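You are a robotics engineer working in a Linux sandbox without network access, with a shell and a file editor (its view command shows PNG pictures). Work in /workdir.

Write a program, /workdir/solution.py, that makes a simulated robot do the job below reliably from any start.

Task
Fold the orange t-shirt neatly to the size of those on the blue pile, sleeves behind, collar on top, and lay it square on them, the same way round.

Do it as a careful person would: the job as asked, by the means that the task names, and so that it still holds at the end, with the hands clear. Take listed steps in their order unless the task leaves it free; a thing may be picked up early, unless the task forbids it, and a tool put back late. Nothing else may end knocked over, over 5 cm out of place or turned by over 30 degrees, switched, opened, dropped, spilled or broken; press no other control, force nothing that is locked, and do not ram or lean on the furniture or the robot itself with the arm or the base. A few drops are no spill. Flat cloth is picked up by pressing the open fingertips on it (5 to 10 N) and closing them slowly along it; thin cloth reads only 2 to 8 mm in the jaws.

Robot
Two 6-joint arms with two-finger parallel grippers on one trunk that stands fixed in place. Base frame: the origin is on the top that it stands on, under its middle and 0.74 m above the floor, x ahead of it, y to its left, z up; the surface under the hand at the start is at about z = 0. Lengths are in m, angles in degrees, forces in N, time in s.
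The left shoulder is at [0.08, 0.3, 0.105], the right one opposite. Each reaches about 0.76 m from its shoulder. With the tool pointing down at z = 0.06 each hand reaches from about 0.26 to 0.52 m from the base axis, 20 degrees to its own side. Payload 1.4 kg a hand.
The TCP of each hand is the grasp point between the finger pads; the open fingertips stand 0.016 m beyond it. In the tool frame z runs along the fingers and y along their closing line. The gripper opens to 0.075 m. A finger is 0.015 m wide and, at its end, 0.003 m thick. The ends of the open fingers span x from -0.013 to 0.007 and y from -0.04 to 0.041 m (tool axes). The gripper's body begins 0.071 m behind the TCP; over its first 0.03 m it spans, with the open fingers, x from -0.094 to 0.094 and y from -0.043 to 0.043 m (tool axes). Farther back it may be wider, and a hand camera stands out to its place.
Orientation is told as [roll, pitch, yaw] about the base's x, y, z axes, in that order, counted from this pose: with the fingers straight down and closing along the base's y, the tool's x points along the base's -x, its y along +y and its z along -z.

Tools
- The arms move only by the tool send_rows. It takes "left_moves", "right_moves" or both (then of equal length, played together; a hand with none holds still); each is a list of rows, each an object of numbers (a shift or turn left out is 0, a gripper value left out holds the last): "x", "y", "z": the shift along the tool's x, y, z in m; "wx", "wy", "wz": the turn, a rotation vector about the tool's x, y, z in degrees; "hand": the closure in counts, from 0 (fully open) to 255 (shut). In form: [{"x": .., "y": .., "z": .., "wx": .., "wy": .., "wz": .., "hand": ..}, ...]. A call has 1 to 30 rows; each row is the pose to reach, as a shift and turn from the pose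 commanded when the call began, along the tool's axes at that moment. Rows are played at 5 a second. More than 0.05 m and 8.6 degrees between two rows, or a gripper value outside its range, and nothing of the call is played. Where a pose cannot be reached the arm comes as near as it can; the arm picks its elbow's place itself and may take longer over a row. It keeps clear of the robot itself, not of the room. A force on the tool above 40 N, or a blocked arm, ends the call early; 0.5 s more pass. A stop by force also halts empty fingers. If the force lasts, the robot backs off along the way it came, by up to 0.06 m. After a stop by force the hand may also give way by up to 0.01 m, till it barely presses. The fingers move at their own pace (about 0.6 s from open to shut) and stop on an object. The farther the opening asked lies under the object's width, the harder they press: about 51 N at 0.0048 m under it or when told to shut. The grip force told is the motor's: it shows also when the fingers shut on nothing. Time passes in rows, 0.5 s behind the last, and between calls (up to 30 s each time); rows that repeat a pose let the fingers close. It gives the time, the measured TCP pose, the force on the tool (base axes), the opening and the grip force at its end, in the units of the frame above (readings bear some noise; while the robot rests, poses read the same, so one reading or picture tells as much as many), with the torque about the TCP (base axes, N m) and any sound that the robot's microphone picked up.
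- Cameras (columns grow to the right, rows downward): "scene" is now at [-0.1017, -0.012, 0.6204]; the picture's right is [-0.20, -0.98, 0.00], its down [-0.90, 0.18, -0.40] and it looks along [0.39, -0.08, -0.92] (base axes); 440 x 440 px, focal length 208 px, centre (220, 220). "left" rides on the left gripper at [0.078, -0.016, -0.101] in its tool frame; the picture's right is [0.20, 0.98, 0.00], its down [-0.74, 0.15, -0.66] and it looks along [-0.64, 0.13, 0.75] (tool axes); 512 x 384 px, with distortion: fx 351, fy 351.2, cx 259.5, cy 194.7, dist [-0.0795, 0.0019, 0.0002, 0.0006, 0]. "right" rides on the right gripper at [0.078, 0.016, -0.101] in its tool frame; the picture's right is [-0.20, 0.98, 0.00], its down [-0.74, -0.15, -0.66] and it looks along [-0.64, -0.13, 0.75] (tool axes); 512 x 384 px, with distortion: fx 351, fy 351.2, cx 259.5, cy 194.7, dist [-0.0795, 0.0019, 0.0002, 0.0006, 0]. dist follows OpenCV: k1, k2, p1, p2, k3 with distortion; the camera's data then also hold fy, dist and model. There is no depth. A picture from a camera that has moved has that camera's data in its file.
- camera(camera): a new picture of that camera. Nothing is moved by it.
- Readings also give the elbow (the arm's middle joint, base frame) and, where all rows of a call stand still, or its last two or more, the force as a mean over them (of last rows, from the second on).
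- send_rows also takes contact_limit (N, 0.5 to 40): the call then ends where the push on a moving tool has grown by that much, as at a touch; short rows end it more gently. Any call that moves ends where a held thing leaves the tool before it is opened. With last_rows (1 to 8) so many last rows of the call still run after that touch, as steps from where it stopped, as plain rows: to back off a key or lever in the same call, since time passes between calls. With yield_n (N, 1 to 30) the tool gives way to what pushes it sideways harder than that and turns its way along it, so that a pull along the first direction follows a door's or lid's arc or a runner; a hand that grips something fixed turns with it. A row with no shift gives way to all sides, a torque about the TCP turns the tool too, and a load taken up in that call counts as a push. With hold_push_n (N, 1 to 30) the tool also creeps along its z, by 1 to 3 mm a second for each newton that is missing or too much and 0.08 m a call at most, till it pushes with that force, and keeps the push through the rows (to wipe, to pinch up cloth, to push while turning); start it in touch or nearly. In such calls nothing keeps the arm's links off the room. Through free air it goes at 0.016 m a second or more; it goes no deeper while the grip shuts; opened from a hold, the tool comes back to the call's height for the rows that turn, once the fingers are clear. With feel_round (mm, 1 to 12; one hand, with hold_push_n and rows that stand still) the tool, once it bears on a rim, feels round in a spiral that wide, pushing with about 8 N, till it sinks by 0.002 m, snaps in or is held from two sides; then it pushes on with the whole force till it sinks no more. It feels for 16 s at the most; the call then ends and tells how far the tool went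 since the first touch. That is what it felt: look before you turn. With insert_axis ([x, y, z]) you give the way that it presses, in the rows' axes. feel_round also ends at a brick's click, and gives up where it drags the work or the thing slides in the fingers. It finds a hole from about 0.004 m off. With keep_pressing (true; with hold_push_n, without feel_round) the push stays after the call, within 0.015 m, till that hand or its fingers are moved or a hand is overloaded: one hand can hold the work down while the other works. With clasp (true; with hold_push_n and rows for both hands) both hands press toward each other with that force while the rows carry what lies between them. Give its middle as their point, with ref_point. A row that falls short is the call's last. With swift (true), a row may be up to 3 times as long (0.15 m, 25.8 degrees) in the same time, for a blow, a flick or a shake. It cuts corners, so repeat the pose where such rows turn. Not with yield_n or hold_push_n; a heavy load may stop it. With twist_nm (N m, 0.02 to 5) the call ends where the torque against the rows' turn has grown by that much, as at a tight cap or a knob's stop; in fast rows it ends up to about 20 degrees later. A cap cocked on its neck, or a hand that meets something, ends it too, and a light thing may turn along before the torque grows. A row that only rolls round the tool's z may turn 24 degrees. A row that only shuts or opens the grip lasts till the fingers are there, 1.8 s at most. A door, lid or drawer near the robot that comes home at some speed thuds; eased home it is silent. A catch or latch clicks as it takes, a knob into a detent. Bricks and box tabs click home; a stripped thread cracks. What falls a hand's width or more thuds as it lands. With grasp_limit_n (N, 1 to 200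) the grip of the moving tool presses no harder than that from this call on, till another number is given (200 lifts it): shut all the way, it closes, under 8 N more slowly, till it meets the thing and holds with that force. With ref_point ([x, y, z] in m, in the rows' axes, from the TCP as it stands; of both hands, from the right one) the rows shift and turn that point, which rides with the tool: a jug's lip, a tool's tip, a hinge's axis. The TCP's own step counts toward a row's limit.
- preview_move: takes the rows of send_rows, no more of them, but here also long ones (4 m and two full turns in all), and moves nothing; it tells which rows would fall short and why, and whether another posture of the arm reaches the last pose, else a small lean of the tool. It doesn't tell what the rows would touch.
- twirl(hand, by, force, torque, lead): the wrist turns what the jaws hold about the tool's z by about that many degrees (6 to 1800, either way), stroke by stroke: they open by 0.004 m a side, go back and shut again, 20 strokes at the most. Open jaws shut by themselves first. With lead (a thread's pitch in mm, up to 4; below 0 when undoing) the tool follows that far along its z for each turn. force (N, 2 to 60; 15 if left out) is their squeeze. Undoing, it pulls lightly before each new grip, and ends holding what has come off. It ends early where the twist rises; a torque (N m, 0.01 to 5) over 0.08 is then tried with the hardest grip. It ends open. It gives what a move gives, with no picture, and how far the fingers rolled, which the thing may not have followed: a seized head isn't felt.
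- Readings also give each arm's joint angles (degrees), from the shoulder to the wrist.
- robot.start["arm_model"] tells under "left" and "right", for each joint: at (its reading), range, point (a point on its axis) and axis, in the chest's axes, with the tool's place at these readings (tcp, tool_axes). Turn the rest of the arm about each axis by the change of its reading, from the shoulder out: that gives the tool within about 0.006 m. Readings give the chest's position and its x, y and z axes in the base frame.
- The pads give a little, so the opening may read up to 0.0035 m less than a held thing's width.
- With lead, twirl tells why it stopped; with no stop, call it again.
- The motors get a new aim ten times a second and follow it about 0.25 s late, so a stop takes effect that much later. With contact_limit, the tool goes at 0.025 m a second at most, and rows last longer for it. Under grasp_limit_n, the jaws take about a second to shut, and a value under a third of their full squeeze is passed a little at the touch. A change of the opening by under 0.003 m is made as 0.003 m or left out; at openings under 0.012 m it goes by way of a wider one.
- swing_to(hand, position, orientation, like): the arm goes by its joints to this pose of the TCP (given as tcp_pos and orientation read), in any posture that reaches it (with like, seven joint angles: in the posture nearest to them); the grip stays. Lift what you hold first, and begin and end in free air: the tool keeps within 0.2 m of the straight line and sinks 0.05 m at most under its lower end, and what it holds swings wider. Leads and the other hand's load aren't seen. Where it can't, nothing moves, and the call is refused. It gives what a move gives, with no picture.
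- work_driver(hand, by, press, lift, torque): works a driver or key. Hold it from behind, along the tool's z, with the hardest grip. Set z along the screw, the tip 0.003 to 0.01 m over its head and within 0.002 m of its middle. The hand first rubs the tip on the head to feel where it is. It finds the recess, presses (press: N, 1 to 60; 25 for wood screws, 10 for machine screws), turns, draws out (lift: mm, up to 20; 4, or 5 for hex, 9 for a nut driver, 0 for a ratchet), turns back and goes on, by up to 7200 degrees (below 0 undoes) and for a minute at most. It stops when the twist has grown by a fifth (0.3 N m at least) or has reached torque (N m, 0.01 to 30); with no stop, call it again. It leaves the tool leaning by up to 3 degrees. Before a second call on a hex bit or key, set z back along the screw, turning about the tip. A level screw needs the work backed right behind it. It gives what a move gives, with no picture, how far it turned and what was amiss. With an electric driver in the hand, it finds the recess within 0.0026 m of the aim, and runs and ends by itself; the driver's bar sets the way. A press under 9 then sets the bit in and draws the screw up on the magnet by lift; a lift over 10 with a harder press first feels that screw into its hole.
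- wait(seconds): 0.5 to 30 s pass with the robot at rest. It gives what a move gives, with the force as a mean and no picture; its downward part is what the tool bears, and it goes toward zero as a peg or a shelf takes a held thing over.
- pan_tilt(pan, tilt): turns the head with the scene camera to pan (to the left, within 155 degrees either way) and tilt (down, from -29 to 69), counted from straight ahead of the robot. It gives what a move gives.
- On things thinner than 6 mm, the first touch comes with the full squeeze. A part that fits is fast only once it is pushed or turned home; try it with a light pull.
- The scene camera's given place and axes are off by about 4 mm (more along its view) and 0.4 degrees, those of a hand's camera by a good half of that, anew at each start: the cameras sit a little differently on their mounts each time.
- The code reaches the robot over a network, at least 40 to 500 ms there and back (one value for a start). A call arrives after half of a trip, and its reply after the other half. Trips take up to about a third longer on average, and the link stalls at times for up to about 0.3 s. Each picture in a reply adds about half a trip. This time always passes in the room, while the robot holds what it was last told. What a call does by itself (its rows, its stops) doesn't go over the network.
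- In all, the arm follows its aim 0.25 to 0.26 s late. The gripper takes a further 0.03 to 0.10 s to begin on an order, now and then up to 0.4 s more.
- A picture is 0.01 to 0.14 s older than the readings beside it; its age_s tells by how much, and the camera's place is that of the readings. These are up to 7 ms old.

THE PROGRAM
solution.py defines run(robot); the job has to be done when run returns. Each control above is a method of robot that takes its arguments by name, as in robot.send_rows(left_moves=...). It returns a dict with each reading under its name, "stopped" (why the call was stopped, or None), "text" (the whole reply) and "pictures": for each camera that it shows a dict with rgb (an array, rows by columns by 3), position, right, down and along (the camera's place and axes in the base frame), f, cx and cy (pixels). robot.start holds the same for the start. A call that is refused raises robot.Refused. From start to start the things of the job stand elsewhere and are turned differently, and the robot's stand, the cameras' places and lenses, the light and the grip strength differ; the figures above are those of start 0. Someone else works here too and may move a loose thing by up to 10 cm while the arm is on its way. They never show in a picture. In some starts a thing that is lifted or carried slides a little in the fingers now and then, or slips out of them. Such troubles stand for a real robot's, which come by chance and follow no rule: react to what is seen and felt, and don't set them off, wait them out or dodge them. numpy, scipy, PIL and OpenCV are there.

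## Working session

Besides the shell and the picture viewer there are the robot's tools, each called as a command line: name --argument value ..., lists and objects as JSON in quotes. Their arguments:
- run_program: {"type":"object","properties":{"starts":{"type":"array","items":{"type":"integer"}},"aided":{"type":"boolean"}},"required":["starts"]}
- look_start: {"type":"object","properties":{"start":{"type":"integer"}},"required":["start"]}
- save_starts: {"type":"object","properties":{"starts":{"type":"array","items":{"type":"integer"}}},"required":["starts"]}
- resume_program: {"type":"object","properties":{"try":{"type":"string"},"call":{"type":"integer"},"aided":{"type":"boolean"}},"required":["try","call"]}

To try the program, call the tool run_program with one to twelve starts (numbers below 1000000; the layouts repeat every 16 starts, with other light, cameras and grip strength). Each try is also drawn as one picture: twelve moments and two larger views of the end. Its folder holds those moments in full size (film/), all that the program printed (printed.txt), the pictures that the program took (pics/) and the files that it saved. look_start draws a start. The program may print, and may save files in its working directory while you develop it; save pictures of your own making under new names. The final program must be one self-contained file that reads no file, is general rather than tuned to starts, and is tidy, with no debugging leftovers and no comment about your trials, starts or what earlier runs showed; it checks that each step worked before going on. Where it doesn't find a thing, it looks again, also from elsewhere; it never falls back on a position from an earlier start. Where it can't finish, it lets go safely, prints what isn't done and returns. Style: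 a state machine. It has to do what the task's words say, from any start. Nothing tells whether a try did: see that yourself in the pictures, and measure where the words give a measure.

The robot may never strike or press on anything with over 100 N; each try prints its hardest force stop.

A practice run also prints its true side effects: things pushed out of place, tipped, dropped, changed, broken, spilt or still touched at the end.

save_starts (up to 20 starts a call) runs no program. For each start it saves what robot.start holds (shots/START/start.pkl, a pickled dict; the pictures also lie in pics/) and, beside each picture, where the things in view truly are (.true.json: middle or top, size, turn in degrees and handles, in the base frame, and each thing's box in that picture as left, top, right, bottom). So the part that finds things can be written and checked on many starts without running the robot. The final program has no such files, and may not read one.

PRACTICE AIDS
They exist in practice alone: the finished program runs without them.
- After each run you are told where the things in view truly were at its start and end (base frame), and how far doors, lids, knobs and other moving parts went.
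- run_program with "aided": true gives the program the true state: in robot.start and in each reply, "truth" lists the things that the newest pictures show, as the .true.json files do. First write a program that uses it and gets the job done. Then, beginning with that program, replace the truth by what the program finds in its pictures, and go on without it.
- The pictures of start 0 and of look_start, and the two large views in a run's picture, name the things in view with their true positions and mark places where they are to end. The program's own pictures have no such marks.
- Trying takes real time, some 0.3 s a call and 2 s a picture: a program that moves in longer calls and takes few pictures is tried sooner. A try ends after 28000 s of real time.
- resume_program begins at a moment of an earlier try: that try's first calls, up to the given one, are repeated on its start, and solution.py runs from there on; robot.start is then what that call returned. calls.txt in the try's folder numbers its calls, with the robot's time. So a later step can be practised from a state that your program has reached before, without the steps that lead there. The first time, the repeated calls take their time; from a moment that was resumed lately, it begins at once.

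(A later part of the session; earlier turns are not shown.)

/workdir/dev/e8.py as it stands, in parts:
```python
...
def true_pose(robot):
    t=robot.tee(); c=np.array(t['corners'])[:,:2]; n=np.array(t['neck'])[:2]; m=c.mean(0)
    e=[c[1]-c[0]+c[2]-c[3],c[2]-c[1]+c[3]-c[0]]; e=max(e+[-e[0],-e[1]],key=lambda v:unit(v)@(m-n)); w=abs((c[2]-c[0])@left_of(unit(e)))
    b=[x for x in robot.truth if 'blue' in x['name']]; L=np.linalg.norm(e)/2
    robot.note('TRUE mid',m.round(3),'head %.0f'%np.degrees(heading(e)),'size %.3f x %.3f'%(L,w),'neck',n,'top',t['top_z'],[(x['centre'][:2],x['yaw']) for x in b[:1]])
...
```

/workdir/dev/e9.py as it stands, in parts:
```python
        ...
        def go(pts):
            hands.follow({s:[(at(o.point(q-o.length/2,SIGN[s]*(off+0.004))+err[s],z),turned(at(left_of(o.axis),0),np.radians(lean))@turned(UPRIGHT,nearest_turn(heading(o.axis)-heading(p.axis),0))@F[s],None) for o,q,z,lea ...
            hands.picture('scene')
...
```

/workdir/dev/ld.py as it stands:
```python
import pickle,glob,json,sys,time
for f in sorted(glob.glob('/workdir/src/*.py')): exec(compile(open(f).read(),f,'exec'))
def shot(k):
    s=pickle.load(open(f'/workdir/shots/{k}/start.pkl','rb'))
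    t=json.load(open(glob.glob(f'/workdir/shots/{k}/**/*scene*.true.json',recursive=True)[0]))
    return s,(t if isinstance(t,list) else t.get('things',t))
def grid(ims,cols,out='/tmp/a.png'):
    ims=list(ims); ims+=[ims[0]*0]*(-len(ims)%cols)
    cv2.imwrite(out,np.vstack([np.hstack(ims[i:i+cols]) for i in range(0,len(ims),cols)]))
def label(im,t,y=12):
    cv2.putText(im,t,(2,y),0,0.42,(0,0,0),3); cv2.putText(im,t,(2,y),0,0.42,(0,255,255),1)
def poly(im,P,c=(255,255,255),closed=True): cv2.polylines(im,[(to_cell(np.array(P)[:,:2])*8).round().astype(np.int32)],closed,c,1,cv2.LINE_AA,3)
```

```bash
cd /workdir; cat src/f_job.py
```

```text
# ---------------------------------------------------------------- the job

HEAD_POSES = ((0, 55), (30, 55), (-30, 55), (0, 38))
CORNER_BITE = 0.028
HEAP_AREA = 0.042
FLAT_SCORE, TURNED_SCORE = 0.97, 0.86       # of a flat shirt; turned over, it has its near sleeve folded in
STRIP_SIZE = (0.39, 0.46), (0.165, 0.212)   # lengths and widths that are good enough
PACKET_SIZE = (0.205, 0.252), (0.165, 0.213)
EDGE_MISS = (0.016, 0.023)                  # from the pile's edges: near enough at once, and after some more tows
MOST_LAYS, MOST_TOWS, MOST_TROUBLES = 32, 3, 16


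class Take:
    """A way to take the shirt up: the state that does it, the grips, and where the shirt is then laid."""

    def __init__(self, state, grips, lay, patch, hold=None, trusts=None):
        self.state, self.grips, self.lay, self.patch, self.hold, self.trusts = state, grips, lay, patch, hold, trusts
        self.spots = [grip.spot for grip in grips.values()]

    def feasible(self, hands):
        line = self.spots[0] - self.spots[-1]
        turn = self.lay.slant - heading(-left_of(line)) if line.any() else 0.0
        try:
            choose_frames(hands, self.grips, self.lay.ends(np.linalg.norm(line)), turn)
        except Trouble:
            return False
        return True

    def repeats(self, missed):
        return any(len(old) == len(self.spots) and np.abs(np.subtract(old, self.spots)).max() < 0.02 for old in missed)


def kind_of(hold):
    return "top" if hold in TOP_HOLDS else "hem" if hold in HEM_HOLDS else hold


class Job:
    """The state machine: each state is a method that does one step and returns the next state."""

    def __init__(self, robot):
        self.robot, self.table = robot, Table()
        self.hands = Hands(robot, self.table)
        self.head = self.planner = self.picture = self.shirt = self.take = self.packet = None
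        self.floor = 0.0                    # the height of what the shirt lies on
        self.down = None                    # the way from collar to hem, where the last step tells it
        self.flat_score = FLAT_SCORE
        self.missed = []                    # spots at which the cloth, as it lies now, could not be pinched
        self.ends = []                      # where the hands last let go, and how surely each held a corner
        self.holds_used, self.troubled = [], []
        self.lays = self.doubts = self.tows = 0
        self.resume = self.assess

    # ---- looking

    def look(self):
        """A top view of the shirt with the hands out of the way; the head turns till shirt and pile are both seen."""
        park(self.hands)
        for head in HEAD_POSES:
            if head != self.head:
                self.robot.pan_tilt(pan=head[0], tilt=head[1])
                self.head = head
            self.take_picture()
            cloth = MAP_XY[orange_patch(top_view(self.picture, self.table.pile_top))]
            if self.table.pile is not None and len(cloth) * CELL ** 2 > 0.005:
                if self.planner is None or np.linalg.norm(self.table.pile.centre - self.planner.pile.centre) > 0.02:
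                    self.planner, pile = Planner(self.hands), self.table.pile
                    self.robot.note("pile", pile.centre.round(3), np.degrees(heading(pile.axis)).round(), pile.length, pile.width, self.table.far, self.table.edge, self.table.room)  # DBG
                self.floor = self.table.floor(cloth.mean(0))
                return top_view(self.picture, self.floor + CLOTH_TOP)
        raise Trouble("the shirt or the pile is not to be seen")

    def take_picture(self):
        self.picture, table = self.hands.picture("scene"), self.table
        if table.pile is None:
            measure_table(table, self.picture)
            table.pile = find_pile(self.picture, table.pile_top)
        else:
            table.pile = track_pile(self.picture, table.pile, table.pile_top)

    def goal(self):
        """The packet's place on the pile; its axis points away from the collar."""
        return self.packet.moved(self.table.pile.centre, -self.table.pile.axis)

    # ---- getting the shirt flat

    def assess(self):
        """Chooses the best thing to do with the shirt as it lies, of those that the arms can do."""
        view = self.look()
        self.shirt = Shirt(view, self.down)
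        if self.shirt.score < 0.55 and self.down is not None:
            self.shirt, self.down = Shirt(view), None
        shirt = self.shirt  # DBG
        self.robot.note("FIT %.2f up %d exp %d" % (shirt.score, shirt.face_up, self.down is not None), [float(round(shirt.shows(uv, 0.05), 2)) for uv in HANDLES], "hem %.2f" % shirt.shows([0, SHIRT_LENGTH], 0.15, 0.022))  # DBG
        self.lays, self.tows = self.lays + 1, 0
        if self.lays > MOST_LAYS:
            return self.give_up
        flat, handles = self.shirt.score > self.flat_score - 0.02 * self.doubts, self.open_handles()
        self.doubts += not flat and self.shirt.score > 0.8 and self.holds_used[-1:] > [] and self.holds_used[-1] not in TOP_HOLDS
        for self.take in itertools.chain(self.takes_to_fold(handles) if flat else [], self.takes_to_turn(handles, flat),
                                         self.takes_to_spread()):
            if not self.take.repeats(self.missed) and self.take.feasible(self.hands):
                save_top(self.robot, view, "%s%s_%.2f%s" % (self.take.state.__name__[:4], "" if self.take.hold is None else "%d%d" % self.take.hold, shirt.score, "U" if shirt.face_up else "D"), self.take.spots, [shirt.point(SHIRT_OUTLINE)] if shirt.score > 0.55 else [])  # DBG
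                return self.take.state
        self.missed = []
        raise Trouble("no hand can get at the shirt")

    def open_handles(self):
        """Grips for those of the shoulders, hem corners and sleeves that lie open."""
        shirt, corners, handles = self.shirt, corners_of(self.shirt.patch), {}
        hem_open = shirt.shows([0, SHIRT_LENGTH], 0.15, within=0.022) > 0.5
        for k, uv in enumerate(HANDLES):
            if not corners or shirt.score < (0.55 if self.down is not None else 0.6 if k in HEMS else 0.66):
                continue
            spot = shirt.point(uv)
            tip, inward, _ = min(corners, key=lambda corner: np.linalg.norm(corner[0] + CORNER_BITE * corner[1] - spot))
            astray = np.linalg.norm(tip + CORNER_BITE * inward - spot)
            if k in SHOULDERS and shirt.shows(uv, 0.045) > 0.8:
                handles[k] = Grip(spot, shirt.down)
            elif k in SLEEVES and astray < 0.06 or k in HEMS and astray < 0.04 and hem_open:
                handles[k] = Grip(tip + CORNER_BITE * inward, inward)
        return handles

    def takes_to_fold(self, handles):
        shirt, planner = self.shirt, self.planner
        shoulder, hem = FOLD_HOLD[0] * [planner.first_side, 1], HEMS[planner.first_side > 0]
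        if shirt.face_up and hem in handles and shirt.shows(shoulder, 0.06) > 0.75:
            grips = planner.by_hand([Grip(shirt.point(shoulder), shirt.across, opening=0.04, slack=15, border=False), handles[hem]])
            if planner.pair_cost(*(grip.spot for grip in grips)) < 3:
                yield Take(self.fold_first_side, dict(zip(SIDES, grips)), planner.fold_lay, shirt.patch)

    def takes_to_turn(self, handles, flat):
        """Two of the handles, those first that lead to the first fold soonest."""
        costs = {}
        for hold, to_go in self.planner.to_go.items():
            if set(hold) <= set(handles) and (flat or hold not in SIDE_HOLDS):
                costs[hold] = to_go + self.planner.pair_cost(*(handles[k].spot for k in hold))
                costs[hold] += 0.5 * self.holds_used.count(hold) + 3 * (kind_of(hold) in map(kind_of, self.holds_used[-1:]))
        self.robot.note("holds", {k: float(c.round(1)) for k, c in costs.items()})  # DBG
        for hold in sorted(costs, key=costs.get):
            if costs[hold] < BARRED:
                yield Take(self.turn_over, {side: handles[k] for side, k in zip(SIDES, hold)}, self.planner.best_lay[hold],
                           self.shirt.patch, hold=hold)

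    def takes_to_spread(self):
        """Two points far apart that are likely corners of the shirt, or else one that a hand can get."""
        heaped = self.shirt.patch.sum() * CELL ** 2 < HEAP_AREA
        patch = orange_patch(top_view(self.picture, self.floor + HEAP_TOP)) if heaped else self.shirt.patch
        tips, inwards, sharpness = map(np.array, zip(*corners_of(patch)))
        bite, opening, rise = (0.035, 0.065, 0.002) if heaped else (CORNER_BITE, 0.048, 0.0)
        grips = [Grip(spot, inward, opening, floor=self.table.floor(spot) + rise) for spot, inward in zip(tips + bite * inwards, inwards)]
        hung = distance_to_segment(tips, self.ends[0][0], self.ends[-1][0] + 1e-6) if self.ends else np.ones(len(tips))
        trusts, fresh = 0.3 * sharpness + 0.7 * hung / hung.max(), np.ones(len(tips), bool)
        for end, trust in self.ends:
            held = np.linalg.norm(tips - end, axis=1) < 0.06
            trusts[held], fresh[held] = trust * (0.8 + 0.2 * sharpness[held]), False
        merits = {}
        for i, j in itertools.permutations(range(len(grips)), 2):
            span = np.linalg.norm(grips[i].spot - grips[j].spot)
            if span > 0.12 and (fresh[i] or fresh[j]):
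                merits[("left", i), ("right", j)] = (trusts[i] + trusts[j] + min(span, 0.45)
                                                     - 0.5 * self.planner.pair_cost(grips[i].spot, grips[j].spot))
        for side, k in itertools.product(SIDES, range(len(grips))):
            merits[(side, k),] = trusts[k] - 2 - 0.3 * sample(self.planner.pinching[side], grips[k].spot)
        for picks in sorted(merits, key=merits.get, reverse=True):
            yield Take(self.spread, {side: grips[k] for side, k in picks}, self.planner.usual_lay, None if heaped else patch,
                       trusts=[trusts[k] for _, k in picks])

    def pick_up(self):
        self.missed.append(self.take.spots)
        pinch(self.hands, self.take.grips, self.take.patch)
        self.ends, self.missed, self.down, self.flat_score = [], [], None, FLAT_SCORE
        return Held(self.hands, tuple(self.take.grips))

    def spread(self):
        """Hangs the cloth up by two of its corners and lays it out."""
        held = self.pick_up()
        held.hang(self.take.lay, 0.43, 0.04)
        wide, depth = held.span > 0.455, loose_depth(held.span)
        lay, held.span = self.planner.loose_lay(held.span)
        held.lay_down(lay, depth)
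        let_go(self.hands, held.sides)
        self.ends = [(lay.ends(held.span)[side], trust * (0.95 if wide else 0.55)) for side, trust in zip(held.sides, self.take.trusts)]
        self.holds_used.append(None)
        return self.assess

    def turn_over(self):
        """Hangs the shirt up by two of its handles and lays it down flat."""
        lay, points = self.take.lay, HANDLES[list(self.take.hold)]
        held = self.pick_up()
        self.holds_used.append(self.take.hold)
        held.hang(lay, hanging_depth(points), 0.015)
        held.lay_down(lay, hanging_depth(points))
        let_go(self.hands, SIDES)
        self.ends, self.down = [(end, 0.6) for end in lay.ends(held.span).values()], lay.way(points, [0, 1])
        if self.take.hold in SIDE_HOLDS and as_held(points, points)[1] != self.shirt.face_up:
            self.flat_score = TURNED_SCORE
        return self.assess

    # ---- folding

    def fold_first_side(self):
        """Hangs the shirt up by the first fold's line and lays it face down, that side on its back."""
        lay, hold = self.take.lay, self.planner.fold_hold
        held = self.pick_up()
        self.holds_used = []
        held.hang(lay, hanging_depth(hold), 0.008)
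        held.lay_down(lay, hanging_depth(hold))
        self.down, hem_hand = lay.way(hold, [0, 1]), other(self.planner.collar_hand)
        fold_over(self.hands, lay.way(hold, [-self.planner.first_side, 0]), {hem_hand: HEM_HOLD[0] - STRIP_WIDTH / 2 - 0.006})
        let_go(self.hands, SIDES)
        return self.fold_second_side

    def fold_second_side(self):
        """Takes the far sleeve and hem corner and turns that side over."""
        view, planner = self.look(), self.planner
        shirt, mirror = Shirt(view, self.down, face_up=False), [planner.first_side, 1]
        u, v = (shirt.own(outline_of(shirt.patch)) * mirror).T
        on_edge, ends = (u > 0.04) & (v > 0.06) & (v < 0.39), np.array([0.05, 0.41])
        edge = np.polyval(np.polyfit(v[on_edge], u[on_edge], 1), ends) if on_edge.sum() > 50 else 0 * ends
        line = shirt.point(np.c_[edge - edge.mean() / 2 - 0.75 * STRIP_WIDTH, ends] * mirror)
        sleeve, hem = np.argmax(-u - (v > 0.22)), np.argmax(v - u)
        spots = shirt.point(np.array([[u[sleeve] + 0.028, v[sleeve]], [u[hem] + 0.02, v[hem] - 0.014]]) * mirror)
        self.robot.note("FOLD1 fit %.2f" % shirt.score, "edge", edge.round(3), "sleeve %.3f %.3f hem %.3f %.3f" % (u[sleeve], v[sleeve], u[hem], v[hem]))  # DBG
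        save_top(self.robot, view, "second_%.2f" % shirt.score, spots, [shirt.point(SHIRT_OUTLINE), line])  # DBG
        if shirt.score < 0.72 or np.abs(edge - STRIP_WIDTH / 2).max() > 0.033 or not -0.18 < u[hem] < -0.13 or v[hem] < 0.39:
            return self.assess
        self.down, inward = shirt.down, planner.first_side * shirt.across
        grips = {side: Grip(spot, inward, opening=0.04, slack=45) for side, spot in zip(SIDES, planner.by_hand(spots))}
        reach = {side: abs((grip.spot - line[0]) @ left_of(unit(line[1] - line[0]))) for side, grip in grips.items()}
        choose_frames(self.hands, grips, {side: grip.spot + 2 * reach[side] * inward for side, grip in grips.items()})
        pinch(self.hands, grips, shirt.patch)
        fold_over(self.hands, inward, reach)
        let_go(self.hands, SIDES)
        return self.fold_across

    def fold_across(self):
        """Takes the strip's shoulders and carries them back to its hem, which brings the collar on top."""
        view = self.look()
        strip = Folded(self.picture, [0.008], -self.down)
        self.robot.note("STRIP", strip.centre.round(3), np.degrees(heading(strip.axis)).round(), "%.3f x %.3f fill %.2f over %.3f" % (strip.length, strip.width, strip.fill, strip.overhang))  # DBG
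        save_top(self.robot, view, "strip", [], [strip.corners()[[0, 1, 2, 3, 0]]])  # DBG
        if not strip.neat(*STRIP_SIZE):
            return self.assess
        self.down = -strip.axis
        grips, advance, goals, frames = choose_crossing(self.hands, self.planner, strip)
        goals = sight_goals(self.hands, goals, frames, self.down, strip.patch)
        pinch(self.hands, grips, strip.patch)
        self.hands.follow(cross_paths(grips, advance, goals, frames), step=0.035)
        let_go(self.hands, SIDES, gap=0.035)
        return self.smooth

    def smooth(self):
        """Strokes the upper half toward the collar, which may have curled back."""
        view = self.look()
        packet = Folded(self.picture, PACKET_LEVELS, -self.down)
        self.robot.note("CROSSED %.3f x %.3f fill %.2f over %.3f" % (packet.length, packet.width, packet.fill, packet.overhang))  # DBG
        save_top(self.robot, view, "crossed", [], [packet.corners()[[0, 1, 2, 3, 0]]])  # DBG
        if packet.length > PACKET_SIZE[0][0]:
            return self.inspect
        start, end = (packet.point(packet.length / 2 - way, 0) for way in (0.125, 0.255))
        side = min(SIDES, key=lambda side: sample(self.planner.reach[side], np.array([start, end])).sum())
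        grip = Grip(start, left_of(packet.axis), opening=0.055, slack=10, border=False)
        choose_frames(self.hands, {side: grip}, {side: end})
        stroke(self.hands, side, grip, end)
        return self.inspect

    # ---- laying it on the pile

    def inspect(self):
        """Measures the packet where it lies: the job is done, or it has to be towed, or folded anew."""
        view = self.look()
        self.packet = packet = Folded(self.picture, self.floor + PACKET_LEVELS, -self.down)
        self.down, pile = -packet.axis, self.table.pile
        miss = np.abs(pile.own(packet.corners()) - pile.own(pile.corners()[[2, 3, 0, 1]])).max()
        self.robot.note("PACKET %.3f x %.3f fill %.2f over %.3f" % (packet.length, packet.width, packet.fill, packet.overhang), "print", print_shows(view, orange_patch(view)), "miss %.3f" % miss, "off", self.goal().own(packet.centre).round(3), "turn %.0f" % np.degrees(nearest_turn(heading(packet.axis) - heading(-pile.axis), 0)))  # DBG
        save_top(self.robot, top_view(self.picture, self.floor + 0.014), "packet", [], [packet.corners()[[0, 1, 2, 3, 0]], pile.corners()[[0, 1, 2, 3, 0]]])  # DBG
        in_reach_of_goal = self.floor == 0 or self.goal().own(packet.centre)[0] < 0.008 and self.tows < MOST_TOWS
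        if packet.neat(*PACKET_SIZE) and print_shows(view, orange_patch(view)):
            if miss < EDGE_MISS[0] or miss < EDGE_MISS[1] and not in_reach_of_goal:
                return self.finish
            if in_reach_of_goal:
                return self.tow
        self.down = None
        return self.assess

    def tow(self):
        """Tows the packet onto the pile, steers it into line as the scene camera sees it, and sets it down."""
        self.tows += 1
        tow, spots, angles = choose_tow(self.hands, self.packet, self.goal())
        pinch(self.hands, {tow.side: tow.grip}, self.packet.patch)
        try:
            tow.draw(spots, angles)
            for short in TOW_STOPS[1:]:
                tow.steer(self.watch(tow), self.goal(), short)
            tow.set_down(self.watch(tow), self.goal())
        finally:
            self.down = -tow.expected().axis
        return self.inspect

    def watch(self, tow):
        """Where the packet is while it is towed over the pile."""
        self.take_picture()
        seen = self.packet.found_again(self.picture, self.table.drape(MAP_XY), tow.expected(), tow.grip.spot)
        self.robot.note("watch off", self.goal().own(seen.centre).round(3), "turn %.0f" % np.degrees(nearest_turn(heading(seen.axis) - heading(self.goal().axis), 0)), "exp", self.goal().own(tow.expected().centre).round(3), "%.0f" % np.degrees(nearest_turn(heading(tow.expected().axis) - heading(self.goal().axis), 0)), "pile", self.table.pile.centre.round(3))  # DBG
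        save_top(self.robot, top_view(self.picture, self.table.drape(MAP_XY) + 0.014), "watch", [self.hands.tip(tow.side)], [seen.corners()[[0, 1, 2, 3, 0]], self.table.pile.corners()[[0, 1, 2, 3, 0]]])  # DBG
        return seen

    # ---- endings and troubles

    def finish(self):
        print("The shirt is folded and lies square on the pile.")

    def after_trouble(self, state):
        """The state to go to when this one has failed; the later steps are tried again if the cloth still allows it."""
        self.troubled.append((state, self.lays))
        if state == self.give_up:
            return None
        if state != self.recover:
            again = {self.fold_second_side: state, self.fold_across: state, self.smooth: state, self.tow: self.inspect}
            self.resume = again.get(state, self.assess) if self.troubled.count(self.troubled[-1]) < 3 else self.assess
        return self.recover if len(self.troubled) < MOST_TROUBLES else self.give_up

    def recover(self):
        self.put_down()
        return self.resume

    def give_up(self):
        print("Not done: the shirt does not lie neatly folded on the pile.")
        self.put_down()
        park(self.hands)

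    def put_down(self):
        """Lays down what the hands hold and opens them."""
        hands = self.hands
        holding = tuple(side for side in SIDES if hands.holds(side))
        height = max((hands.tip(side)[2] for side in holding), default=0)
        try:
            if height > 0.2:
                park(hands, [side for side in SIDES if side not in holding])
                held = Held(hands, holding)
                lay, held.span = self.planner.loose_lay(held.span)
                held.lay_down(lay, np.clip(height - HANG_CLEAR, 0.3, 0.42))
            elif holding:
                spots = {side: hands.tip(side)[:2] for side in holding}
                hands.follow({side: [(at(spot, self.table.floor(spot) + 0.025), None, None)] for side, spot in spots.items()})
        finally:
            hands.follow({side: [(hands.tip(side) + [0, 0, 0.003], None, FULL_OPENING)] * 3 for side in SIDES})


def run(robot):
    robot = Spy(robot)  # DBG
    job = Job(robot)
    state = job.assess
    while state is not None:
        robot.note("STATE", state.__name__)  # DBG
        if robot.clock > TIME_CAP and state == job.assess: print("CAP"); break  # DBG
        try:
            state = state()
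        except (Trouble, robot.r.Refused) as trouble:
            robot.note("TROUBLE", trouble)  # DBG
            print(f"{state.__name__}: {trouble}")
            state = job.after_trouble(state)
        except Exception:  # DBG
            robot.note("EXC", traceback.format_exc()); print("EXC"); break  # DBG
```

```bash
cd /workdir; cat dev/e8.py dev/e9.py dev/mk.sh dev/dry1.py dev/zz.py dev/t_two.py dev/cap.py; ls dev src; cat src/dbg.py 2>/dev/null || cat dev/dbg.py
```

```text
TIME_CAP=1e9
def peek(hands,side,target,dist=0.3,elev=45,shoot=True):
    az=azimuth(side,target); look=at(np.cos(np.radians(elev))*direction(az),-np.sin(np.radians(elev)))
    tip,frame=wrist_pose(side,np.array(target)-(dist-0.14)*look+[0,0,0.04],np.radians(-elev-35))
    hands.follow({side:[(tip,frame,FULL_OPENING)]},0.12,swift=True)
    if shoot: hands.picture(side)
def true_pose(robot):
    t=robot.tee(); c=np.array(t['corners'])[:,:2]; n=np.array(t['neck'])[:2]; m=c.mean(0)
    e=[c[1]-c[0]+c[2]-c[3],c[2]-c[1]+c[3]-c[0]]; e=max(e+[-e[0],-e[1]],key=lambda v:unit(v)@(m-n)); w=abs((c[2]-c[0])@left_of(unit(e)))
    b=[x for x in robot.truth if 'blue' in x['name']]; L=np.linalg.norm(e)/2
    robot.note('TRUE mid',m.round(3),'head %.0f'%np.degrees(heading(e)),'size %.3f x %.3f'%(L,w),'neck',n,'top',t['top_z'],[(x['centre'][:2],x['yaw']) for x in b[:1]])
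def run(robot):
    robot=Spy(robot); job=Job(robot); job.down=direction(np.radians(DOWN))
    try:
        state=getattr(job,FIRST)
        while state not in (job.assess,job.finish):
            robot.note('STATE',state.__name__); last=state; state=state()
            if last==job.inspect: true_pose(robot)
            if last==job.inspect and job.tows: break
        if PEEK: peek(job.hands,'left',at(job.packet.centre,0.05),0.3,30)
    except Exception as e:
        robot.note('EXC',traceback.format_exc()); print('EXC',e)
def peek(hands,side,target,dist=0.3,elev=45,shoot=True):
    g=np.stack(np.meshgrid(np.arange(0.2,0.55,0.04),SIGN[side]*np.arange(0,0.45,0.04),np.arange(0.08,0.36,0.04),np.radians(np.arange(-100,10,12)),np.radians([-50,-25,0,25,50]),np.radians([-60,-30,0,30,60])),-1).reshape(-1,6)
    tips=g[:,:3]; F=wrist_frame(side,tips,g[:,3:]); cam=tips+F@np.array([0.078,-0.016*SIGN[side],-0.117]); d=np.asarray(target)-cam; r=np.linalg.norm(d,axis=1)
    ax=F@unit([-0.45,0.1*SIGN[side],0.88]); cost=6*np.arccos((unit(d)*ax).sum(1))**2+30*(r-dist)**2+3*(np.arcsin(-d[:,2]/r)-np.radians(elev))**2+0.1*g[:,5]**2+100*(np.linalg.norm(tips-target,axis=1)<0.2)
    for k in cost.argsort()[:300]:
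        path={side:[(tips[k],F[k],FULL_OPENING)]}
        if hands.table.usable(side,tips[k],F[k]) and hands.can_follow(path):
            hands.follow(path,0.12,swift=True); break
    if shoot: hands.picture(side)
def slide(hands,side,packet,to):
    turn=nearest_turn(heading(to.axis)-heading(packet.axis),0); best=None
    for way in (packet.axis,left_of(packet.axis)):
        g=Grip(packet.point(0.01,0),way,opening=0.07,slack=45,border=False); c=choose_frames(hands,{side:g},{side:to.centre},turn)
        if best is None or c<best[0]: best=(c,g)
    g=best[1]; hands.robot.note('slide cost',best[0],'tilt',np.degrees(np.arccos(-g.frame[2,2])))
    hands.follow({side:[g.pose(0.07,z) for z in (0.12,0.05)]},0.12,swift=True)
    hands.follow({side:[g.pose(0.07,z) for z in (0.025,0.01,0.0,0.0)]}); hands.robot.note('press',hands.lag(side),hands.reading[side+'_ft_force'])
    end=to.point(0.01,0)
    hands.follow({side:[(at(g.spot+t*(end-g.spot),z),turned(UPRIGHT,t*turn)@g.frame,None) for t,z in [(t,0.0) for t in np.linspace(0,1,7)[1:]]+[(1,0.0),(1,0.02),(1,0.06)]]},0.03)
def run(robot):
    robot=Spy(robot); job=Job(robot); job.down=direction(np.radians(DOWN)); hands=job.hands
    Planner.__init__=lambda s,h:setattr(s,'pile',h.table.pile)
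    try:
        job.inspect(); true_pose(robot); p=job.packet; g=job.goal(); top=job.table.pile_top
        if SLIDE:
            to=p.moved(np.array([0.25,0.07]),direction(np.radians(-15))); slide(hands,'left',p,to); job.down=-to.axis
            job.inspect(); true_pose(robot); p=job.packet
        g=g.moved(g.centre-0.0*g.axis,g.axis)
        turn=nearest_turn(heading(g.axis)-heading(p.axis),0); off=p.width/2-0.026
        grips={s:Grip(p.point(p.length/2-BITE,SIGN[s]*off),-direction(heading(p.axis)+SIGN[s]*np.radians(25)),opening=0.055,slack=30) for s in SIDES}
        choose_frames(hands,grips,{s:g.point(0.07,SIGN[s]*off) for s in SIDES},turn); pinch(hands,grips,p.patch)
        F={s:grips[s].frame for s in SIDES}; err={s:grips[s].spot-p.point(p.length/2-BITE,SIGN[s]*off) for s in SIDES}
        def go(pts):
            hands.follow({s:[(at(o.point(q-o.length/2,SIGN[s]*(off+0.004))+err[s],z),turned(at(left_of(o.axis),0),np.radians(lean))@turned(UPRIGHT,nearest_turn(heading(o.axis)-heading(p.axis),0))@F[s],None) for o,q,z,lean in pts] for s in SIDES},0.035)
            hands.picture('scene')
        go([(p,0.18,0.05,0),(p,0.165,0.11,10),(p,0.135,0.16,20),(p,0.105,0.185,25)])
        go([(g,0.015,0.19,25)])
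        go([(g,0.06,0.18,25),(g,0.1,0.155,25)])
        go([(g,0.14,0.115,20),(g,0.165,0.08,15)]); true_pose(robot)
        go([(g,g.length-BITE+0.008,top+0.014,10)]); let_go(hands,SIDES,gap=0.035)
        job.down=-g.axis; job.inspect(); true_pose(robot)
        peek(job.hands,'left',at(job.packet.centre,0.05),0.36,40)
    except Exception as e:
        robot.note('EXC',traceback.format_exc()); print('EXC',e)
#!/bin/bash
cd /workdir; cat src/*.py dev/dbg.py "$@" > solution.py; python3 -c "import ast;ast.parse(open('solution.py').read())"; date
# dry run of an experiment build with an ideal packet: dry1.py start x y heading [second pose]
import sys,os
sys.path.insert(0,'/workdir/dev')
from fake import Fake
src=open('/workdir/solution.py').read(); exec(src)
a=[float(v) for v in sys.argv[2:]]; poses=[Oblong(a[k:k+2],direction(np.radians(a[k+2])),0.215,0.195) for k in range(0,len(a),3)]
sighted=lambda h,s,spot,*a:spot; true_pose=lambda r:0
def insp(self):
    self.look(); self.packet=poses.pop(0) if len(poses)>1 else poses[0]; self.packet.patch=filled(self.packet.corners())
Job.inspect=insp
os.makedirs('/tmp/fk_start1',exist_ok=True); os.chdir('/tmp/fk_start1'); f=Fake(int(sys.argv[1])); run(f); print('clock',f.r['clock']); os.system("grep -v '^  [0-9]' log.txt | cut -c1-200")
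# zz.py RUN_START [first] [size]: every picture of a run, zoomed on the shirt
exec(open('/workdir/dev/ld.py').read())
ims=[]; first=int(sys.argv[2]) if len(sys.argv)>2 else 0; S=int(sys.argv[3]) if len(sys.argv)>3 else 280
for f in sorted(glob.glob('/workdir/runs/'+sys.argv[1]+'/cam*.pkl')):
    if int(f[-7:-4])<first: continue
    p=pickle.load(open(f,'rb'))['pic']; v=np.ascontiguousarray(p['rgb'][...,::-1])
    ys,xs=np.nonzero(largest_patch(is_orange(p['rgb'])))
    if len(ys)<10: continue
    c=((xs.min()+xs.max())/2,(ys.min()+ys.max())/2); s=int(max(np.ptp(xs),np.ptp(ys),70)*1.45)
    v=cv2.getRectSubPix(cv2.copyMakeBorder(v,300,300,300,300,0),(s,s),(c[0]+300,c[1]+300))
    if 'dist' in p and p['down'][2]>0: v=v[::-1,::-1]
    v=cv2.resize(v,(S,S),interpolation=cv2.INTER_CUBIC); label(v,f[-7:-4]+(' hand' if 'dist' in p else '')); ims.append(v)
grid(ims,1400//S)
import sys; sys.path.insert(0,'/workdir/dev')
exec(open('/workdir/dev/ld.py').read())
def setup(k):
    s,t=shot(k); T=Table(); measure_table(T,s['pictures']['scene'])
    b=max([x for x in t if 'blue' in x['name']],key=lambda x:x['centre'][2])
    PL={0:(0.266,0.238,30),1:(0.404,-0.183,171),2:(0.365,-0.209,168),3:(0.352,-0.151,171),4:(0.247,0.321,2),5:(0.315,-0.233,157),6:(0.347,-0.284,156),7:(0.353,-0.303,-175),8:(0.226,-0.108,-161),9:(0.326,-0.16,171),10:(0.309,-0.168,177),11:(0.587,0.073,-105),12:(0.261,0.311,-5),13:(0.277,-0.289,-161),14:(0.263,0.251,6),15:(0.286,-0.184,179)}[k%16]
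    T.pile=Oblong(PL[:2],direction(np.radians(PL[2])),0.226,0.19); return s,T
A=np.radians(np.stack(np.meshgrid(np.arange(-150,11,10),np.arange(-75,76,15),np.arange(-110,111,10)),-1).reshape(-1,3))
def station(T,g,q,z):
    best=(9,)
    for sg in (1,-1):
        O={}
        for s in SIDES:
            tip=at(g.point(q-g.length/2,sg*SIGN[s]*0.075),z); tips=np.broadcast_to(tip,A.shape); F=wrist_frame(s,tips,A); ok=T.usable(s,tips,F)
            inward=-direction(heading(g.axis)+sg*SIGN[s]*np.radians(20)); lean=turned(at(left_of(g.axis),0),np.radians(15))
            dev=np.min([Rotation.from_matrix(np.swapaxes(F,1,2)@(lean@tool_frame(heading(inward)+f,0.))).magnitude() for f in (np.pi/2,-np.pi/2)],0)
            i=[j for j in dev.argsort() if ok[j]][:400]
            if i: O[s]=(arm_balls(s,tips[i],F[i]),dev[i])
        if len(O)<2: continue
        room=room_between(O['left'][0][:,None],O['right'][0]); c=np.where(room>0.01,O['left'][1][:,None]**2+O['right'][1]**2,99)
        i,j=np.unravel_index(c.argmin(),c.shape)
        if c[i,j]<best[0]: best=(c[i,j],int(np.degrees(O['left'][1][i])),int(np.degrees(O['right'][1][j])))
    return '%3d/%-3d'%best[1:] if len(best)>1 else '   -   '
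def one(k):
    s,T=setup(k); g=Oblong(T.pile.centre,-T.pile.axis,0.226,0.19)
    print(k,'far %.2f'%T.far,'edge %.2f %.2f room %.2f %.2f'%(*T.edge.values(),*T.room.values()),' '.join(station(T,g,q,z) for q,z in ((0.04,0.14),(0.08,0.135),(0.12,0.115),(0.16,0.08),(0.195,0.056))),flush=True)
if __name__=='__main__':
    import multiprocessing as mp
    with mp.Pool(2) as p: p.map(one,range(16),1)
TIME_CAP=290
dev:
__pycache__
a_arm_old.txt
big.py
body.py
body2.py
calib.py
cams.py
cap.py
cl.sh
common.py
common_old.txt
crop.py
dbg.py
dig.sh
dry.py
dry1.py
e1.py
e2.py
e3.py
e4.py
e5.py
e6.py
e7.py
e8.py
e9.py
ed.py
end0.py
exp1.py
exp10.py
exp11.py
exp12.py
exp13.py
exp14.py
exp15.py
exp16.py
exp17.py
exp18.py
exp19.py
exp2.py
exp20.py
exp21.py
exp22.py
exp23.py
exp24.py
exp25.py
exp26.py
exp27.py
exp28.py
exp29.py
exp3.py
exp30.py
exp31.py
exp32.py
exp4.py
exp5.py
exp6.py
exp7.py
exp8.py
exp9.py
fake.py
feas.py
feas2.py
fitcol.py
fitcol2.py
fitcol3.py
fk.py
kin.py
last.sh
lasts.py
layouts.py
ld.py
lib0.py
mk.sh
mont.py
pick.py
pinches.py
probe.py
pz.py
reachmap.py
sheet.py
show.py
spans.py
t_bar.py
t_box.py
t_cal.py
t_corn.py
t_cross.py
t_face.py
t_fit.py
t_kin.py
t_lay.py
t_pair.py
t_pile.py
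t_plan.py
t_ref.py
t_tow.py
t_track.py
t_two.py
top.py
tow.py
tr.py
tw.py
v_pile.py
zoom.py
zz.py

src:
a_arm.py
b_see.py
c_things.py
d_moves.py
e_plan.py
e_tow.py
f_job.py
import os,time,pickle,warnings,traceback,json
warnings.simplefilter('ignore')
START=int(''.join(ch for ch in os.getcwd().split('start')[-1].split('_')[0] if ch.isdigit()) or 0) if 'start' in os.getcwd() else -1
class Spy:
    def __init__(s,r): s.r=r; s.start=r.start; s.n=0; s.log=open('log.txt','w'); s.truth=r.start.get('truth'); s.t0=time.time(); s.clock=0
    def note(s,*a): print('#%d t%.0f'%(s.n,s.clock),*a,file=s.log,flush=True)
    def __getattr__(s,name):
        def f(**k):
            s.n+=1
            try: r=getattr(s.r,name)(**k)
            except Exception as e:
                print(s.n,name,'REFUSED',e,file=s.log,flush=True); raise
            s.clock=r.get('clock',s.clock)
            if r.get('truth') is not None: s.truth=r['truth']
            msg=''
            if 'left_tcp_pos' in r:
                for h in ('left','right'):
                    if h+'_moves' in k or k.get('hand')==h: msg+=' %s %s F%s w%.4f g%.0f'%(h[0].upper(),r[h+'_tcp_pos'],r[h+'_ft_force'],r[h+'_gripper_width'],r[h+'_grip_force'])
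                if name=='send_rows': msg+=' n=%d'%len(k.get('left_moves') or k.get('right_moves'))
            if r.get('stopped'): msg+=' STOP '+str(r['stopped'])
            if name=='send_rows':
                extra=[l for l in r['text'].split('\n') if not l.startswith(('left_','right_','chest','clock','head pan','left joints allow','right joints allow'))]
                if extra: msg+=' | '+' | '.join(extra)
            if name=='camera':
                pickle.dump({'pic':r['pictures'][k['camera']],'truth':r.get('truth')},open('cam%03d.pkl'%s.n,'wb'))
                msg+=' '+k['camera']
                for t in r.get('truth') or []:
                    if 'orange' in t['name']: msg+=' oc %s neck %s open %s top %s'%(t.get('own_corners'),t.get('neck'),t.get('lies_open'),t.get('top_z'))
            print('  %d %s t%.1f w%.0f%s'%(s.n,name,s.clock,time.time()-s.t0,msg),file=s.log,flush=True)
            return r
        return f
    def tee(s):
        t=[x for x in s.truth or [] if 'orange' in x['name']]
        return t[0] if t else None
def save_top(spy,view,tag,pts=(),lines=(),truth=True):
    im=np.ascontiguousarray(view[...,::-1]).copy()
    t=spy.tee() if truth else None
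    if t and 'own_corners' in t:
        for p,c,l in zip(t['own_corners']+[t['neck']],[(0,255,0)]*2+[(255,255,0)]*2+[(255,0,255)],'01234'):
            cv2.circle(im,tuple(int(v) for v in to_cell(np.array(p[:2]))),3,c,-1)
    for p in pts: cv2.drawMarker(im,tuple(int(v) for v in to_cell(np.array(p[:2]))),(0,0,255),cv2.MARKER_CROSS,9,1)
    for l in lines: cv2.polylines(im,[to_cell(np.array(l)[:,:2]).round().astype(np.int32)],False,(255,255,255),1)
    cv2.imwrite('t%03d_%s.jpg'%(spy.n,tag),im[50:410,50:550],[cv2.IMWRITE_JPEG_QUALITY,92])
```

```bash
cd /workdir; python3 - <<'E'
s=open('dev/e9.py').read()
a=s.index("        go([(p,0.18"); b=s.index("        go([(g,g.length-BITE")
s=s[:a]+"        for leg in LEGS: go([({'p':p,'g':g}[o],*r) for o,*r in leg])\n        true_pose(robot)\n"+s[b:]
s=s.replace("(off+0.004)","(off+TAUT)")
open('dev/e9.py','w').write(s)
E
cat > /tmp/p.py <<'E'
DOWN=157; BITE=0.036; SLIDE=False; TAUT=0.007
LEGS=[[('p',0.18,0.05,0),('p',0.165,0.11,10),('p',0.14,0.15,20)],[('g',0.015,0.15,20)],[('g',0.06,0.145,22),('g',0.1,0.13,22)],[('g',0.14,0.105,20),('g',0.165,0.08,15)]]
E
dev/mk.sh dev/e8.py dev/e9.py /tmp/p.py; python3 dev/dry1.py 1 0.235 0.066 -22 | tail -5
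```

```text
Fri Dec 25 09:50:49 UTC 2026
#5 t1 pile [ 0.403 -0.187] 170.0 0.22882082822744843 0.19386896493610475 0.5720000000000001 {'left': np.float64(0.496), 'right': np.float64(0.37)} {'left': np.float64(0.606), 'right': np.float64(0.48)
#8 t5 touch {'left': ([-0.0, 0.0, 0.0], -0.3), 'right': ([0.0, -0.0, 0.0], 1.1)}
#9 t8 held {'left': 0.003, 'right': 0.003}
clock 21.699999999999996
```

resume_program --try "089_start33" --call 137 --aided true

```text
start 33: the program ran to its end; ended at 274 s after 26 calls; force stops 0; side effects: none; picture: runs/092_start33/film.png
truly, at the start (base frame, m): orange t-shirt middle [0.357, 0.169, 0.028], its own corners (two of the hem, then the upper outer ends) [[0.418, 0.147, 0.002], [0.396, 0.236, 0.002], [0.367, 0.265, 0.001], [0.395, 0.084, 0.001]], the middle of its top edge [0.258, 0.197, 0.002], 20% lying open; folded blue t-shirt middle [0.404, -0.183, 0.031], turned 81.0 degrees; folded blue t-shirt middle [0.394, -0.181, 0.01], turned 78.0 degrees
truly, at the end (base frame, m): orange t-shirt middle [0.409, -0.209, 0.049], its own corners (two of the hem, then the upper outer ends) [[0.325, -0.267, 0.045], [0.323, -0.171, 0.052], [0.383, -0.228, 0.046], [0.362, -0.193, 0.054]], the middle of its top edge [0.29, -0.196, 0.043], 30% lying open; folded blue t-shirt middle [0.404, -0.184, 0.031], turned 81.0 degrees; folded blue t-shirt middle [0.394, -0.181, 0.01], turned 78.0 degrees
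```

```bash
cd /workdir; grep -v '^  [0-9]' runs/092_start33/log.txt | cut -c1-220; python3 dev/zz.py 092_start33 0 340
```

```text
#5 t249 pile [ 0.406 -0.184] 171.0 0.22016696235613284 0.19107996256787246 0.5720000000000001 {'left': np.float64(0.5), 'right': np.float64(0.366)} {'left': np.float64(0.61), 'right': np.float64(0.476)}
#5 t249 PACKET 0.220 x 0.203 fill 0.97 over 0.009 print True miss 0.246 off [-0.212  0.22 ] turn -12
#5 t249 TRUE mid [0.234 0.066] head -25 size 0.202 x 0.185 neck [0.134 0.128] top 0.034 [([0.404, -0.183], 81.0)]
#8 t252 shift left [ 0.01  -0.004] fit 0.84 lag [-0.0007 -0.0005 -0.0011] tilt 35
#9 t252 shift right [ 0.006 -0.008] fit 0.92 lag [-0.0001  0.001  -0.0001] tilt 4
#10 t255 touch {'left': ([-0.0037, 0.0027, -0.0139], 6.6), 'right': ([-0.0029, -0.0023, -0.0176], 8.7)}
#11 t258 held {'left': 0.002, 'right': 0.0052}
#19 t266 TRUE mid [ 0.39  -0.205] head -1 size 0.187 x 0.179 neck [ 0.28  -0.195] top 0.102 [([0.404, -0.184], 81.0)]
#24 t272 PACKET 0.232 x 0.189 fill 0.97 over 0.008 print True miss 0.026 off [ 0.002 -0.018] turn 4
#24 t272 TRUE mid [ 0.406 -0.209] head -5 size 0.194 x 0.187 neck [ 0.29  -0.196] top 0.072 [([0.404, -0.184], 81.0)]
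```

View /tmp/a.png

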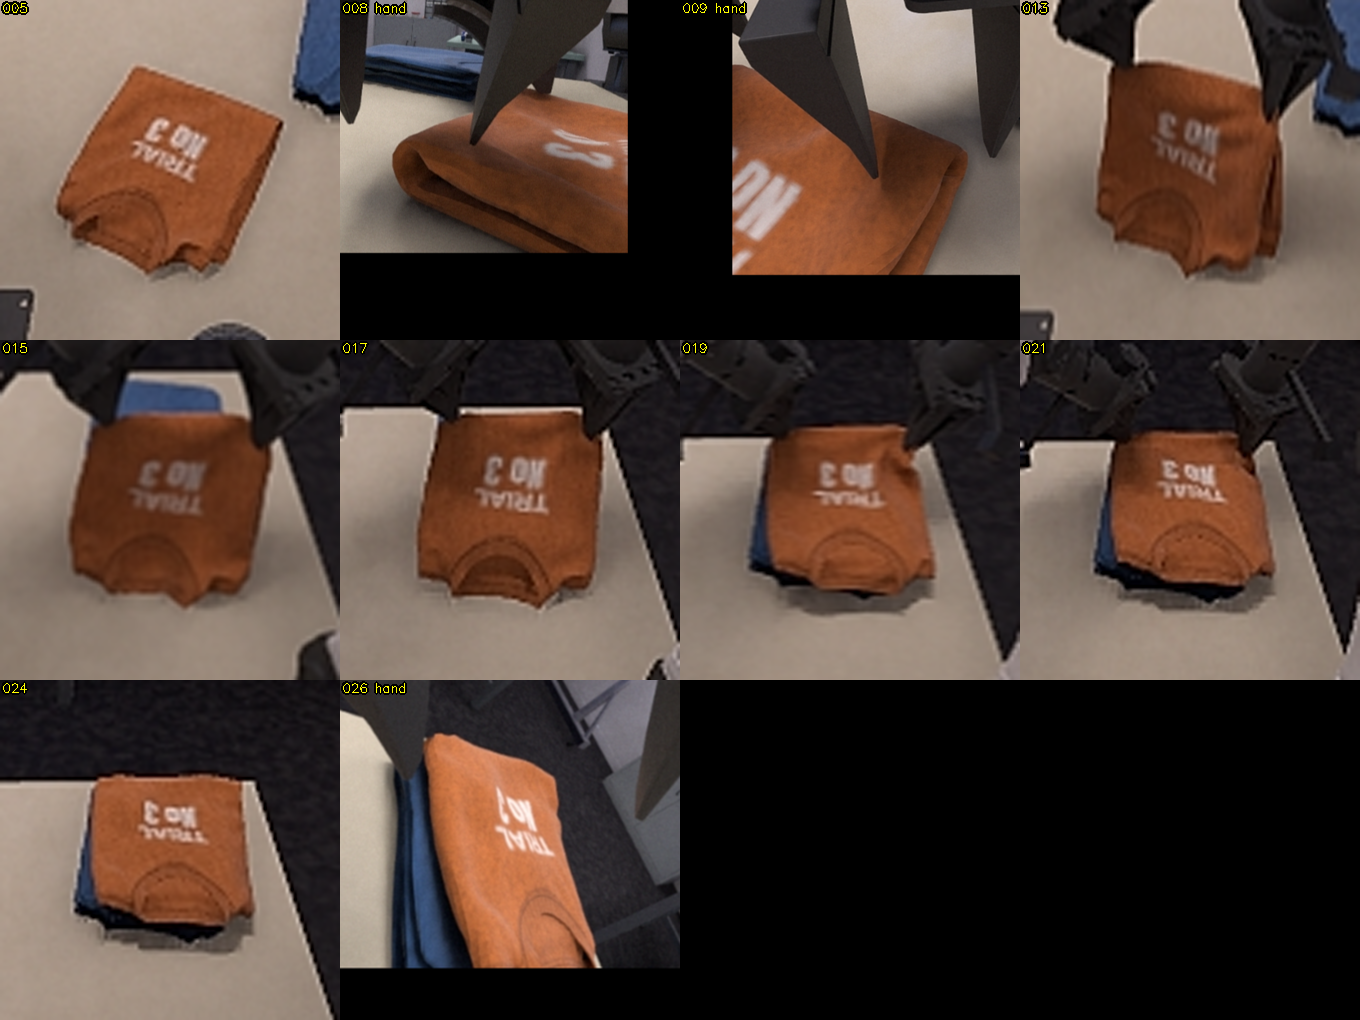

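```bash
cd /workdir; for r in 091 092; do grep -v '^  [0-9]' runs/${r}_start33/log.txt | cut -c1-200 | tail -4; grep -E 'camera|send_rows' runs/${r}_start33/log.txt | sed -n '7,20p' | cut -c1-260; done; cat > /tmp/v.py <<'E'
exec(open('/workdir/dev/ld.py').read())
ims=[]
for k in (8,13,15,11,0,4):
    s,t=shot(k); v=np.ascontiguousarray(s['pictures']['scene']['rgb'][...,::-1]); label(v,str(k)); ims.append(v)
grid(ims,3)
E
python3 /tmp/v.py
```

```text
#11 t258 held {'left': 0.0042, 'right': 0.005}
#19 t267 TRUE mid [ 0.387 -0.185] head -8 size 0.174 x 0.192 neck [ 0.281 -0.163] top 0.096 [([0.404, -0.184], 81.0)]
#24 t272 PACKET 0.229 x 0.212 fill 0.95 over 0.008 print True miss 0.016 off [-0.003 -0.004] turn -0
#24 t272 TRUE mid [ 0.41  -0.193] head -11 size 0.186 x 0.204 neck [ 0.291 -0.167] top 0.077 [([0.404, -0.184], 81.0)]
  10 send_rows t255.2 w18 L [0.3655, 0.1163, 0.0209] F[-0.7, 0.9, 6.5] w0.0552 g0 R [0.2834, -0.059, 0.028] F[-0.1, -2.5, 8.1] w0.0542 g0 n=7
  11 send_rows t258.3 w33 L [0.3356, 0.1163, 0.0332] F[-1.5, 1.5, -1.9] w0.0042 g45 R [0.2767, -0.0429, 0.0347] F[1.4, 0.0, -2.4] w0.0050 g39 n=12
  12 send_rows t260.4 w43 L [0.2656, 0.1482, 0.1977] F[3.9, -0.3, 1.8] w0.0042 g45 R [0.2069, -0.0239, 0.1966] F[5.1, 3.5, 3.3] w0.0050 g39 n=7
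  13 camera t260.4 w44 scene oc [[0.185, 0.001, 0.012], [0.23, 0.098, 0.011], [0.238, 0.065, 0.04], [0.223, 0.058, 0.037]] neck [0.177, 0.101, 0.002] open 0.15 top 0.199
  14 send_rows t263.1 w55 L [0.3353, -0.0821, 0.1984] F[9.1, -7.4, 5.4] w0.0042 g45 R [0.2982, -0.2573, 0.2034] F[-0.2, 1.3, -1.7] w0.0050 g39 n=8
  15 camera t263.1 w56 scene oc [[0.269, -0.222, 0.022], [0.283, -0.127, 0.025], [0.298, -0.154, 0.05], [0.291, -0.165, 0.049]] neck [0.268, -0.14, 0.002] open 0.14 top 0.212
  16 send_rows t265.0 w67 L [0.4127, -0.0935, 0.1581] F[-8.7, 4.7, -3.9] w0.0042 g45 R [0.3785, -0.2702, 0.1692] F[-0.8, 1.4, -0.5] w0.0050 g39 n=4
  17 camera t265.0 w68 scene oc [[0.278, -0.234, 0.03], [0.284, -0.138, 0.037], [0.308, -0.165, 0.05], [0.301, -0.177, 0.051]] neck [0.266, -0.162, 0.007] open 0.22 top 0.171
  18 send_rows t267.1 w79 L [0.4728, -0.1062, 0.0881] F[4.7, -4.0, 1.0] w0.0042 g45 R [0.4475, -0.2794, 0.0967] F[1.9, 0.1, 0.4] w0.0050 g39 n=4
  19 camera t267.1 w80 scene oc [[0.297, -0.239, 0.049], [0.309, -0.141, 0.052], [0.335, -0.169, 0.047], [0.328, -0.18, 0.05]] neck [0.281, -0.163, 0.027] open 0.29 top 0.096
  20 send_rows t268.5 w88 L [0.4971, -0.1108, 0.0683] F[6.8, -4.6, 1.2] w0.0042 g45 R [0.4754, -0.2812, 0.0735] F[-13.3, -2.4, -3.8] w0.0048 g38 n=3
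  21 camera t268.5 w90 scene oc [[0.315, -0.245, 0.05], [0.325, -0.147, 0.052], [0.352, -0.176, 0.047], [0.348, -0.186, 0.051]] neck [0.292, -0.167, 0.042] open 0.3 top 0.079
  22 send_rows t270.6 w98 L [0.4961, -0.0803, 0.1227] F[-9.5, 5.8, -5.5] w0.0600 g0 R [0.4749, -0.2763, 0.1424] F[8.6, 1.4, 3.5] w0.0598 g0 n=6
  23 send_rows t272.5 w99 L [0.3851, 0.3109, 0.34] F[0.4, -1.0, -2.2] w0.0750 g0 R [0.3862, -0.3086, 0.3469] F[-2.8, 2.5, -4.8] w0.0748 g0 n=5
#11 t258 held {'left': 0.002, 'right': 0.0052}
#19 t266 TRUE mid [ 0.39  -0.205] head -1 size 0.187 x 0.179 neck [ 0.28  -0.195] top 0.102 [([0.404, -0.184], 81.0)]
#24 t272 PACKET 0.232 x 0.189 fill 0.97 over 0.008 print True miss 0.026 off [ 0.002 -0.018] turn 4
#24 t272 TRUE mid [ 0.406 -0.209] head -5 size 0.194 x 0.187 neck [ 0.29  -0.196] top 0.072 [([0.404, -0.184], 81.0)]
  10 send_rows t255.2 w20 L [0.3678, 0.115, 0.0209] F[-0.5, 1.0, 6.6] w0.0552 g0 R [0.2851, -0.0572, 0.0279] F[-0.2, -2.6, 8.7] w0.0542 g0 n=7
  11 send_rows t258.2 w39 L [0.3375, 0.1147, 0.0329] F[0.2, 1.3, -3.4] w0.0020 g37 R [0.2785, -0.0398, 0.0355] F[0.3, -0.7, -1.7] w0.0052 g50 n=12
  12 send_rows t259.9 w48 L [0.3015, 0.1375, 0.1603] F[0.3, -0.4, -2.9] w0.0018 g38 R [0.2422, -0.0318, 0.1624] F[2.1, 2.2, 0.1] w0.0052 g50 n=5
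  13 camera t259.9 w50 scene oc [[0.175, 0.025, 0.006], [0.218, 0.105, 0.009], [0.24, 0.035, 0.035], [0.238, 0.075, 0.021]] neck [0.16, 0.105, 0.002] open 0.2 top 0.164
  14 send_rows t262.3 w60 L [0.3364, -0.081, 0.1587] F[-5.8, 5.3, -3.2] w0.0020 g38 R [0.3013, -0.2577, 0.1644] F[7.7, -0.4, 3.8] w0.0052 g50 n=7
  15 camera t262.3 w61 scene oc [[0.237, -0.215, 0.006], [0.26, -0.126, 0.01], [0.286, -0.188, 0.042], [0.274, -0.154, 0.03]] neck [0.206, -0.151, 0.002] open 0.2 top 0.167
  16 send_rows t264.0 w68 L [0.4164, -0.0935, 0.1365] F[-7.3, 4.3, -2.4] w0.0020 g37 R [0.3818, -0.271, 0.1444] F[-4.6, 1.4, -2.8] w0.0052 g50 n=4
  17 camera t264.0 w69 scene oc [[0.27, -0.229, 0.017], [0.275, -0.139, 0.02], [0.314, -0.2, 0.056], [0.296, -0.163, 0.055]] neck [0.248, -0.162, 0.002] open 0.23 top 0.147
  18 send_rows t265.9 w78 L [0.477, -0.1072, 0.0965] F[10.8, -8.9, 2.6] w0.0018 g37 R [0.4509, -0.2849, 0.0976] F[-4.6, 1.7, 0.5] w0.0052 g50 n=5
  19 camera t265.9 w79 scene oc [[0.314, -0.266, 0.045], [0.312, -0.171, 0.052], [0.372, -0.227, 0.046], [0.349, -0.193, 0.054]] neck [0.28, -0.195, 0.035] open 0.28 top 0.102
  20 send_rows t267.6 w86 L [0.5003, -0.1103, 0.0707] F[-1.0, 0.0, 1.0] w0.0018 g38 R [0.4755, -0.2863, 0.0731] F[0.8, -0.8, -0.5] w0.0050 g49 n=4
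  21 camera t267.6 w88 scene oc [[0.325, -0.267, 0.045], [0.324, -0.171, 0.052], [0.383, -0.228, 0.046], [0.362, -0.193, 0.054]] neck [0.29, -0.195, 0.043] open 0.29 top 0.077
  22 send_rows t269.5 w95 L [0.4983, -0.0804, 0.1199] F[-6.6, 3.8, -4.1] w0.0598 g0 R [0.4721, -0.2894, 0.1454] F[-5.4, -0.2, -3.5] w0.0600 g0 n=5
  23 send_rows t271.5 w98 L [0.3859, 0.3138, 0.3437] F[0.6, 2.2, 1.9] w0.0748 g0 R [0.3867, -0.3083, 0.3478] F[-1.0, 0.3, 0.1] w0.0750 g0 n=5
```

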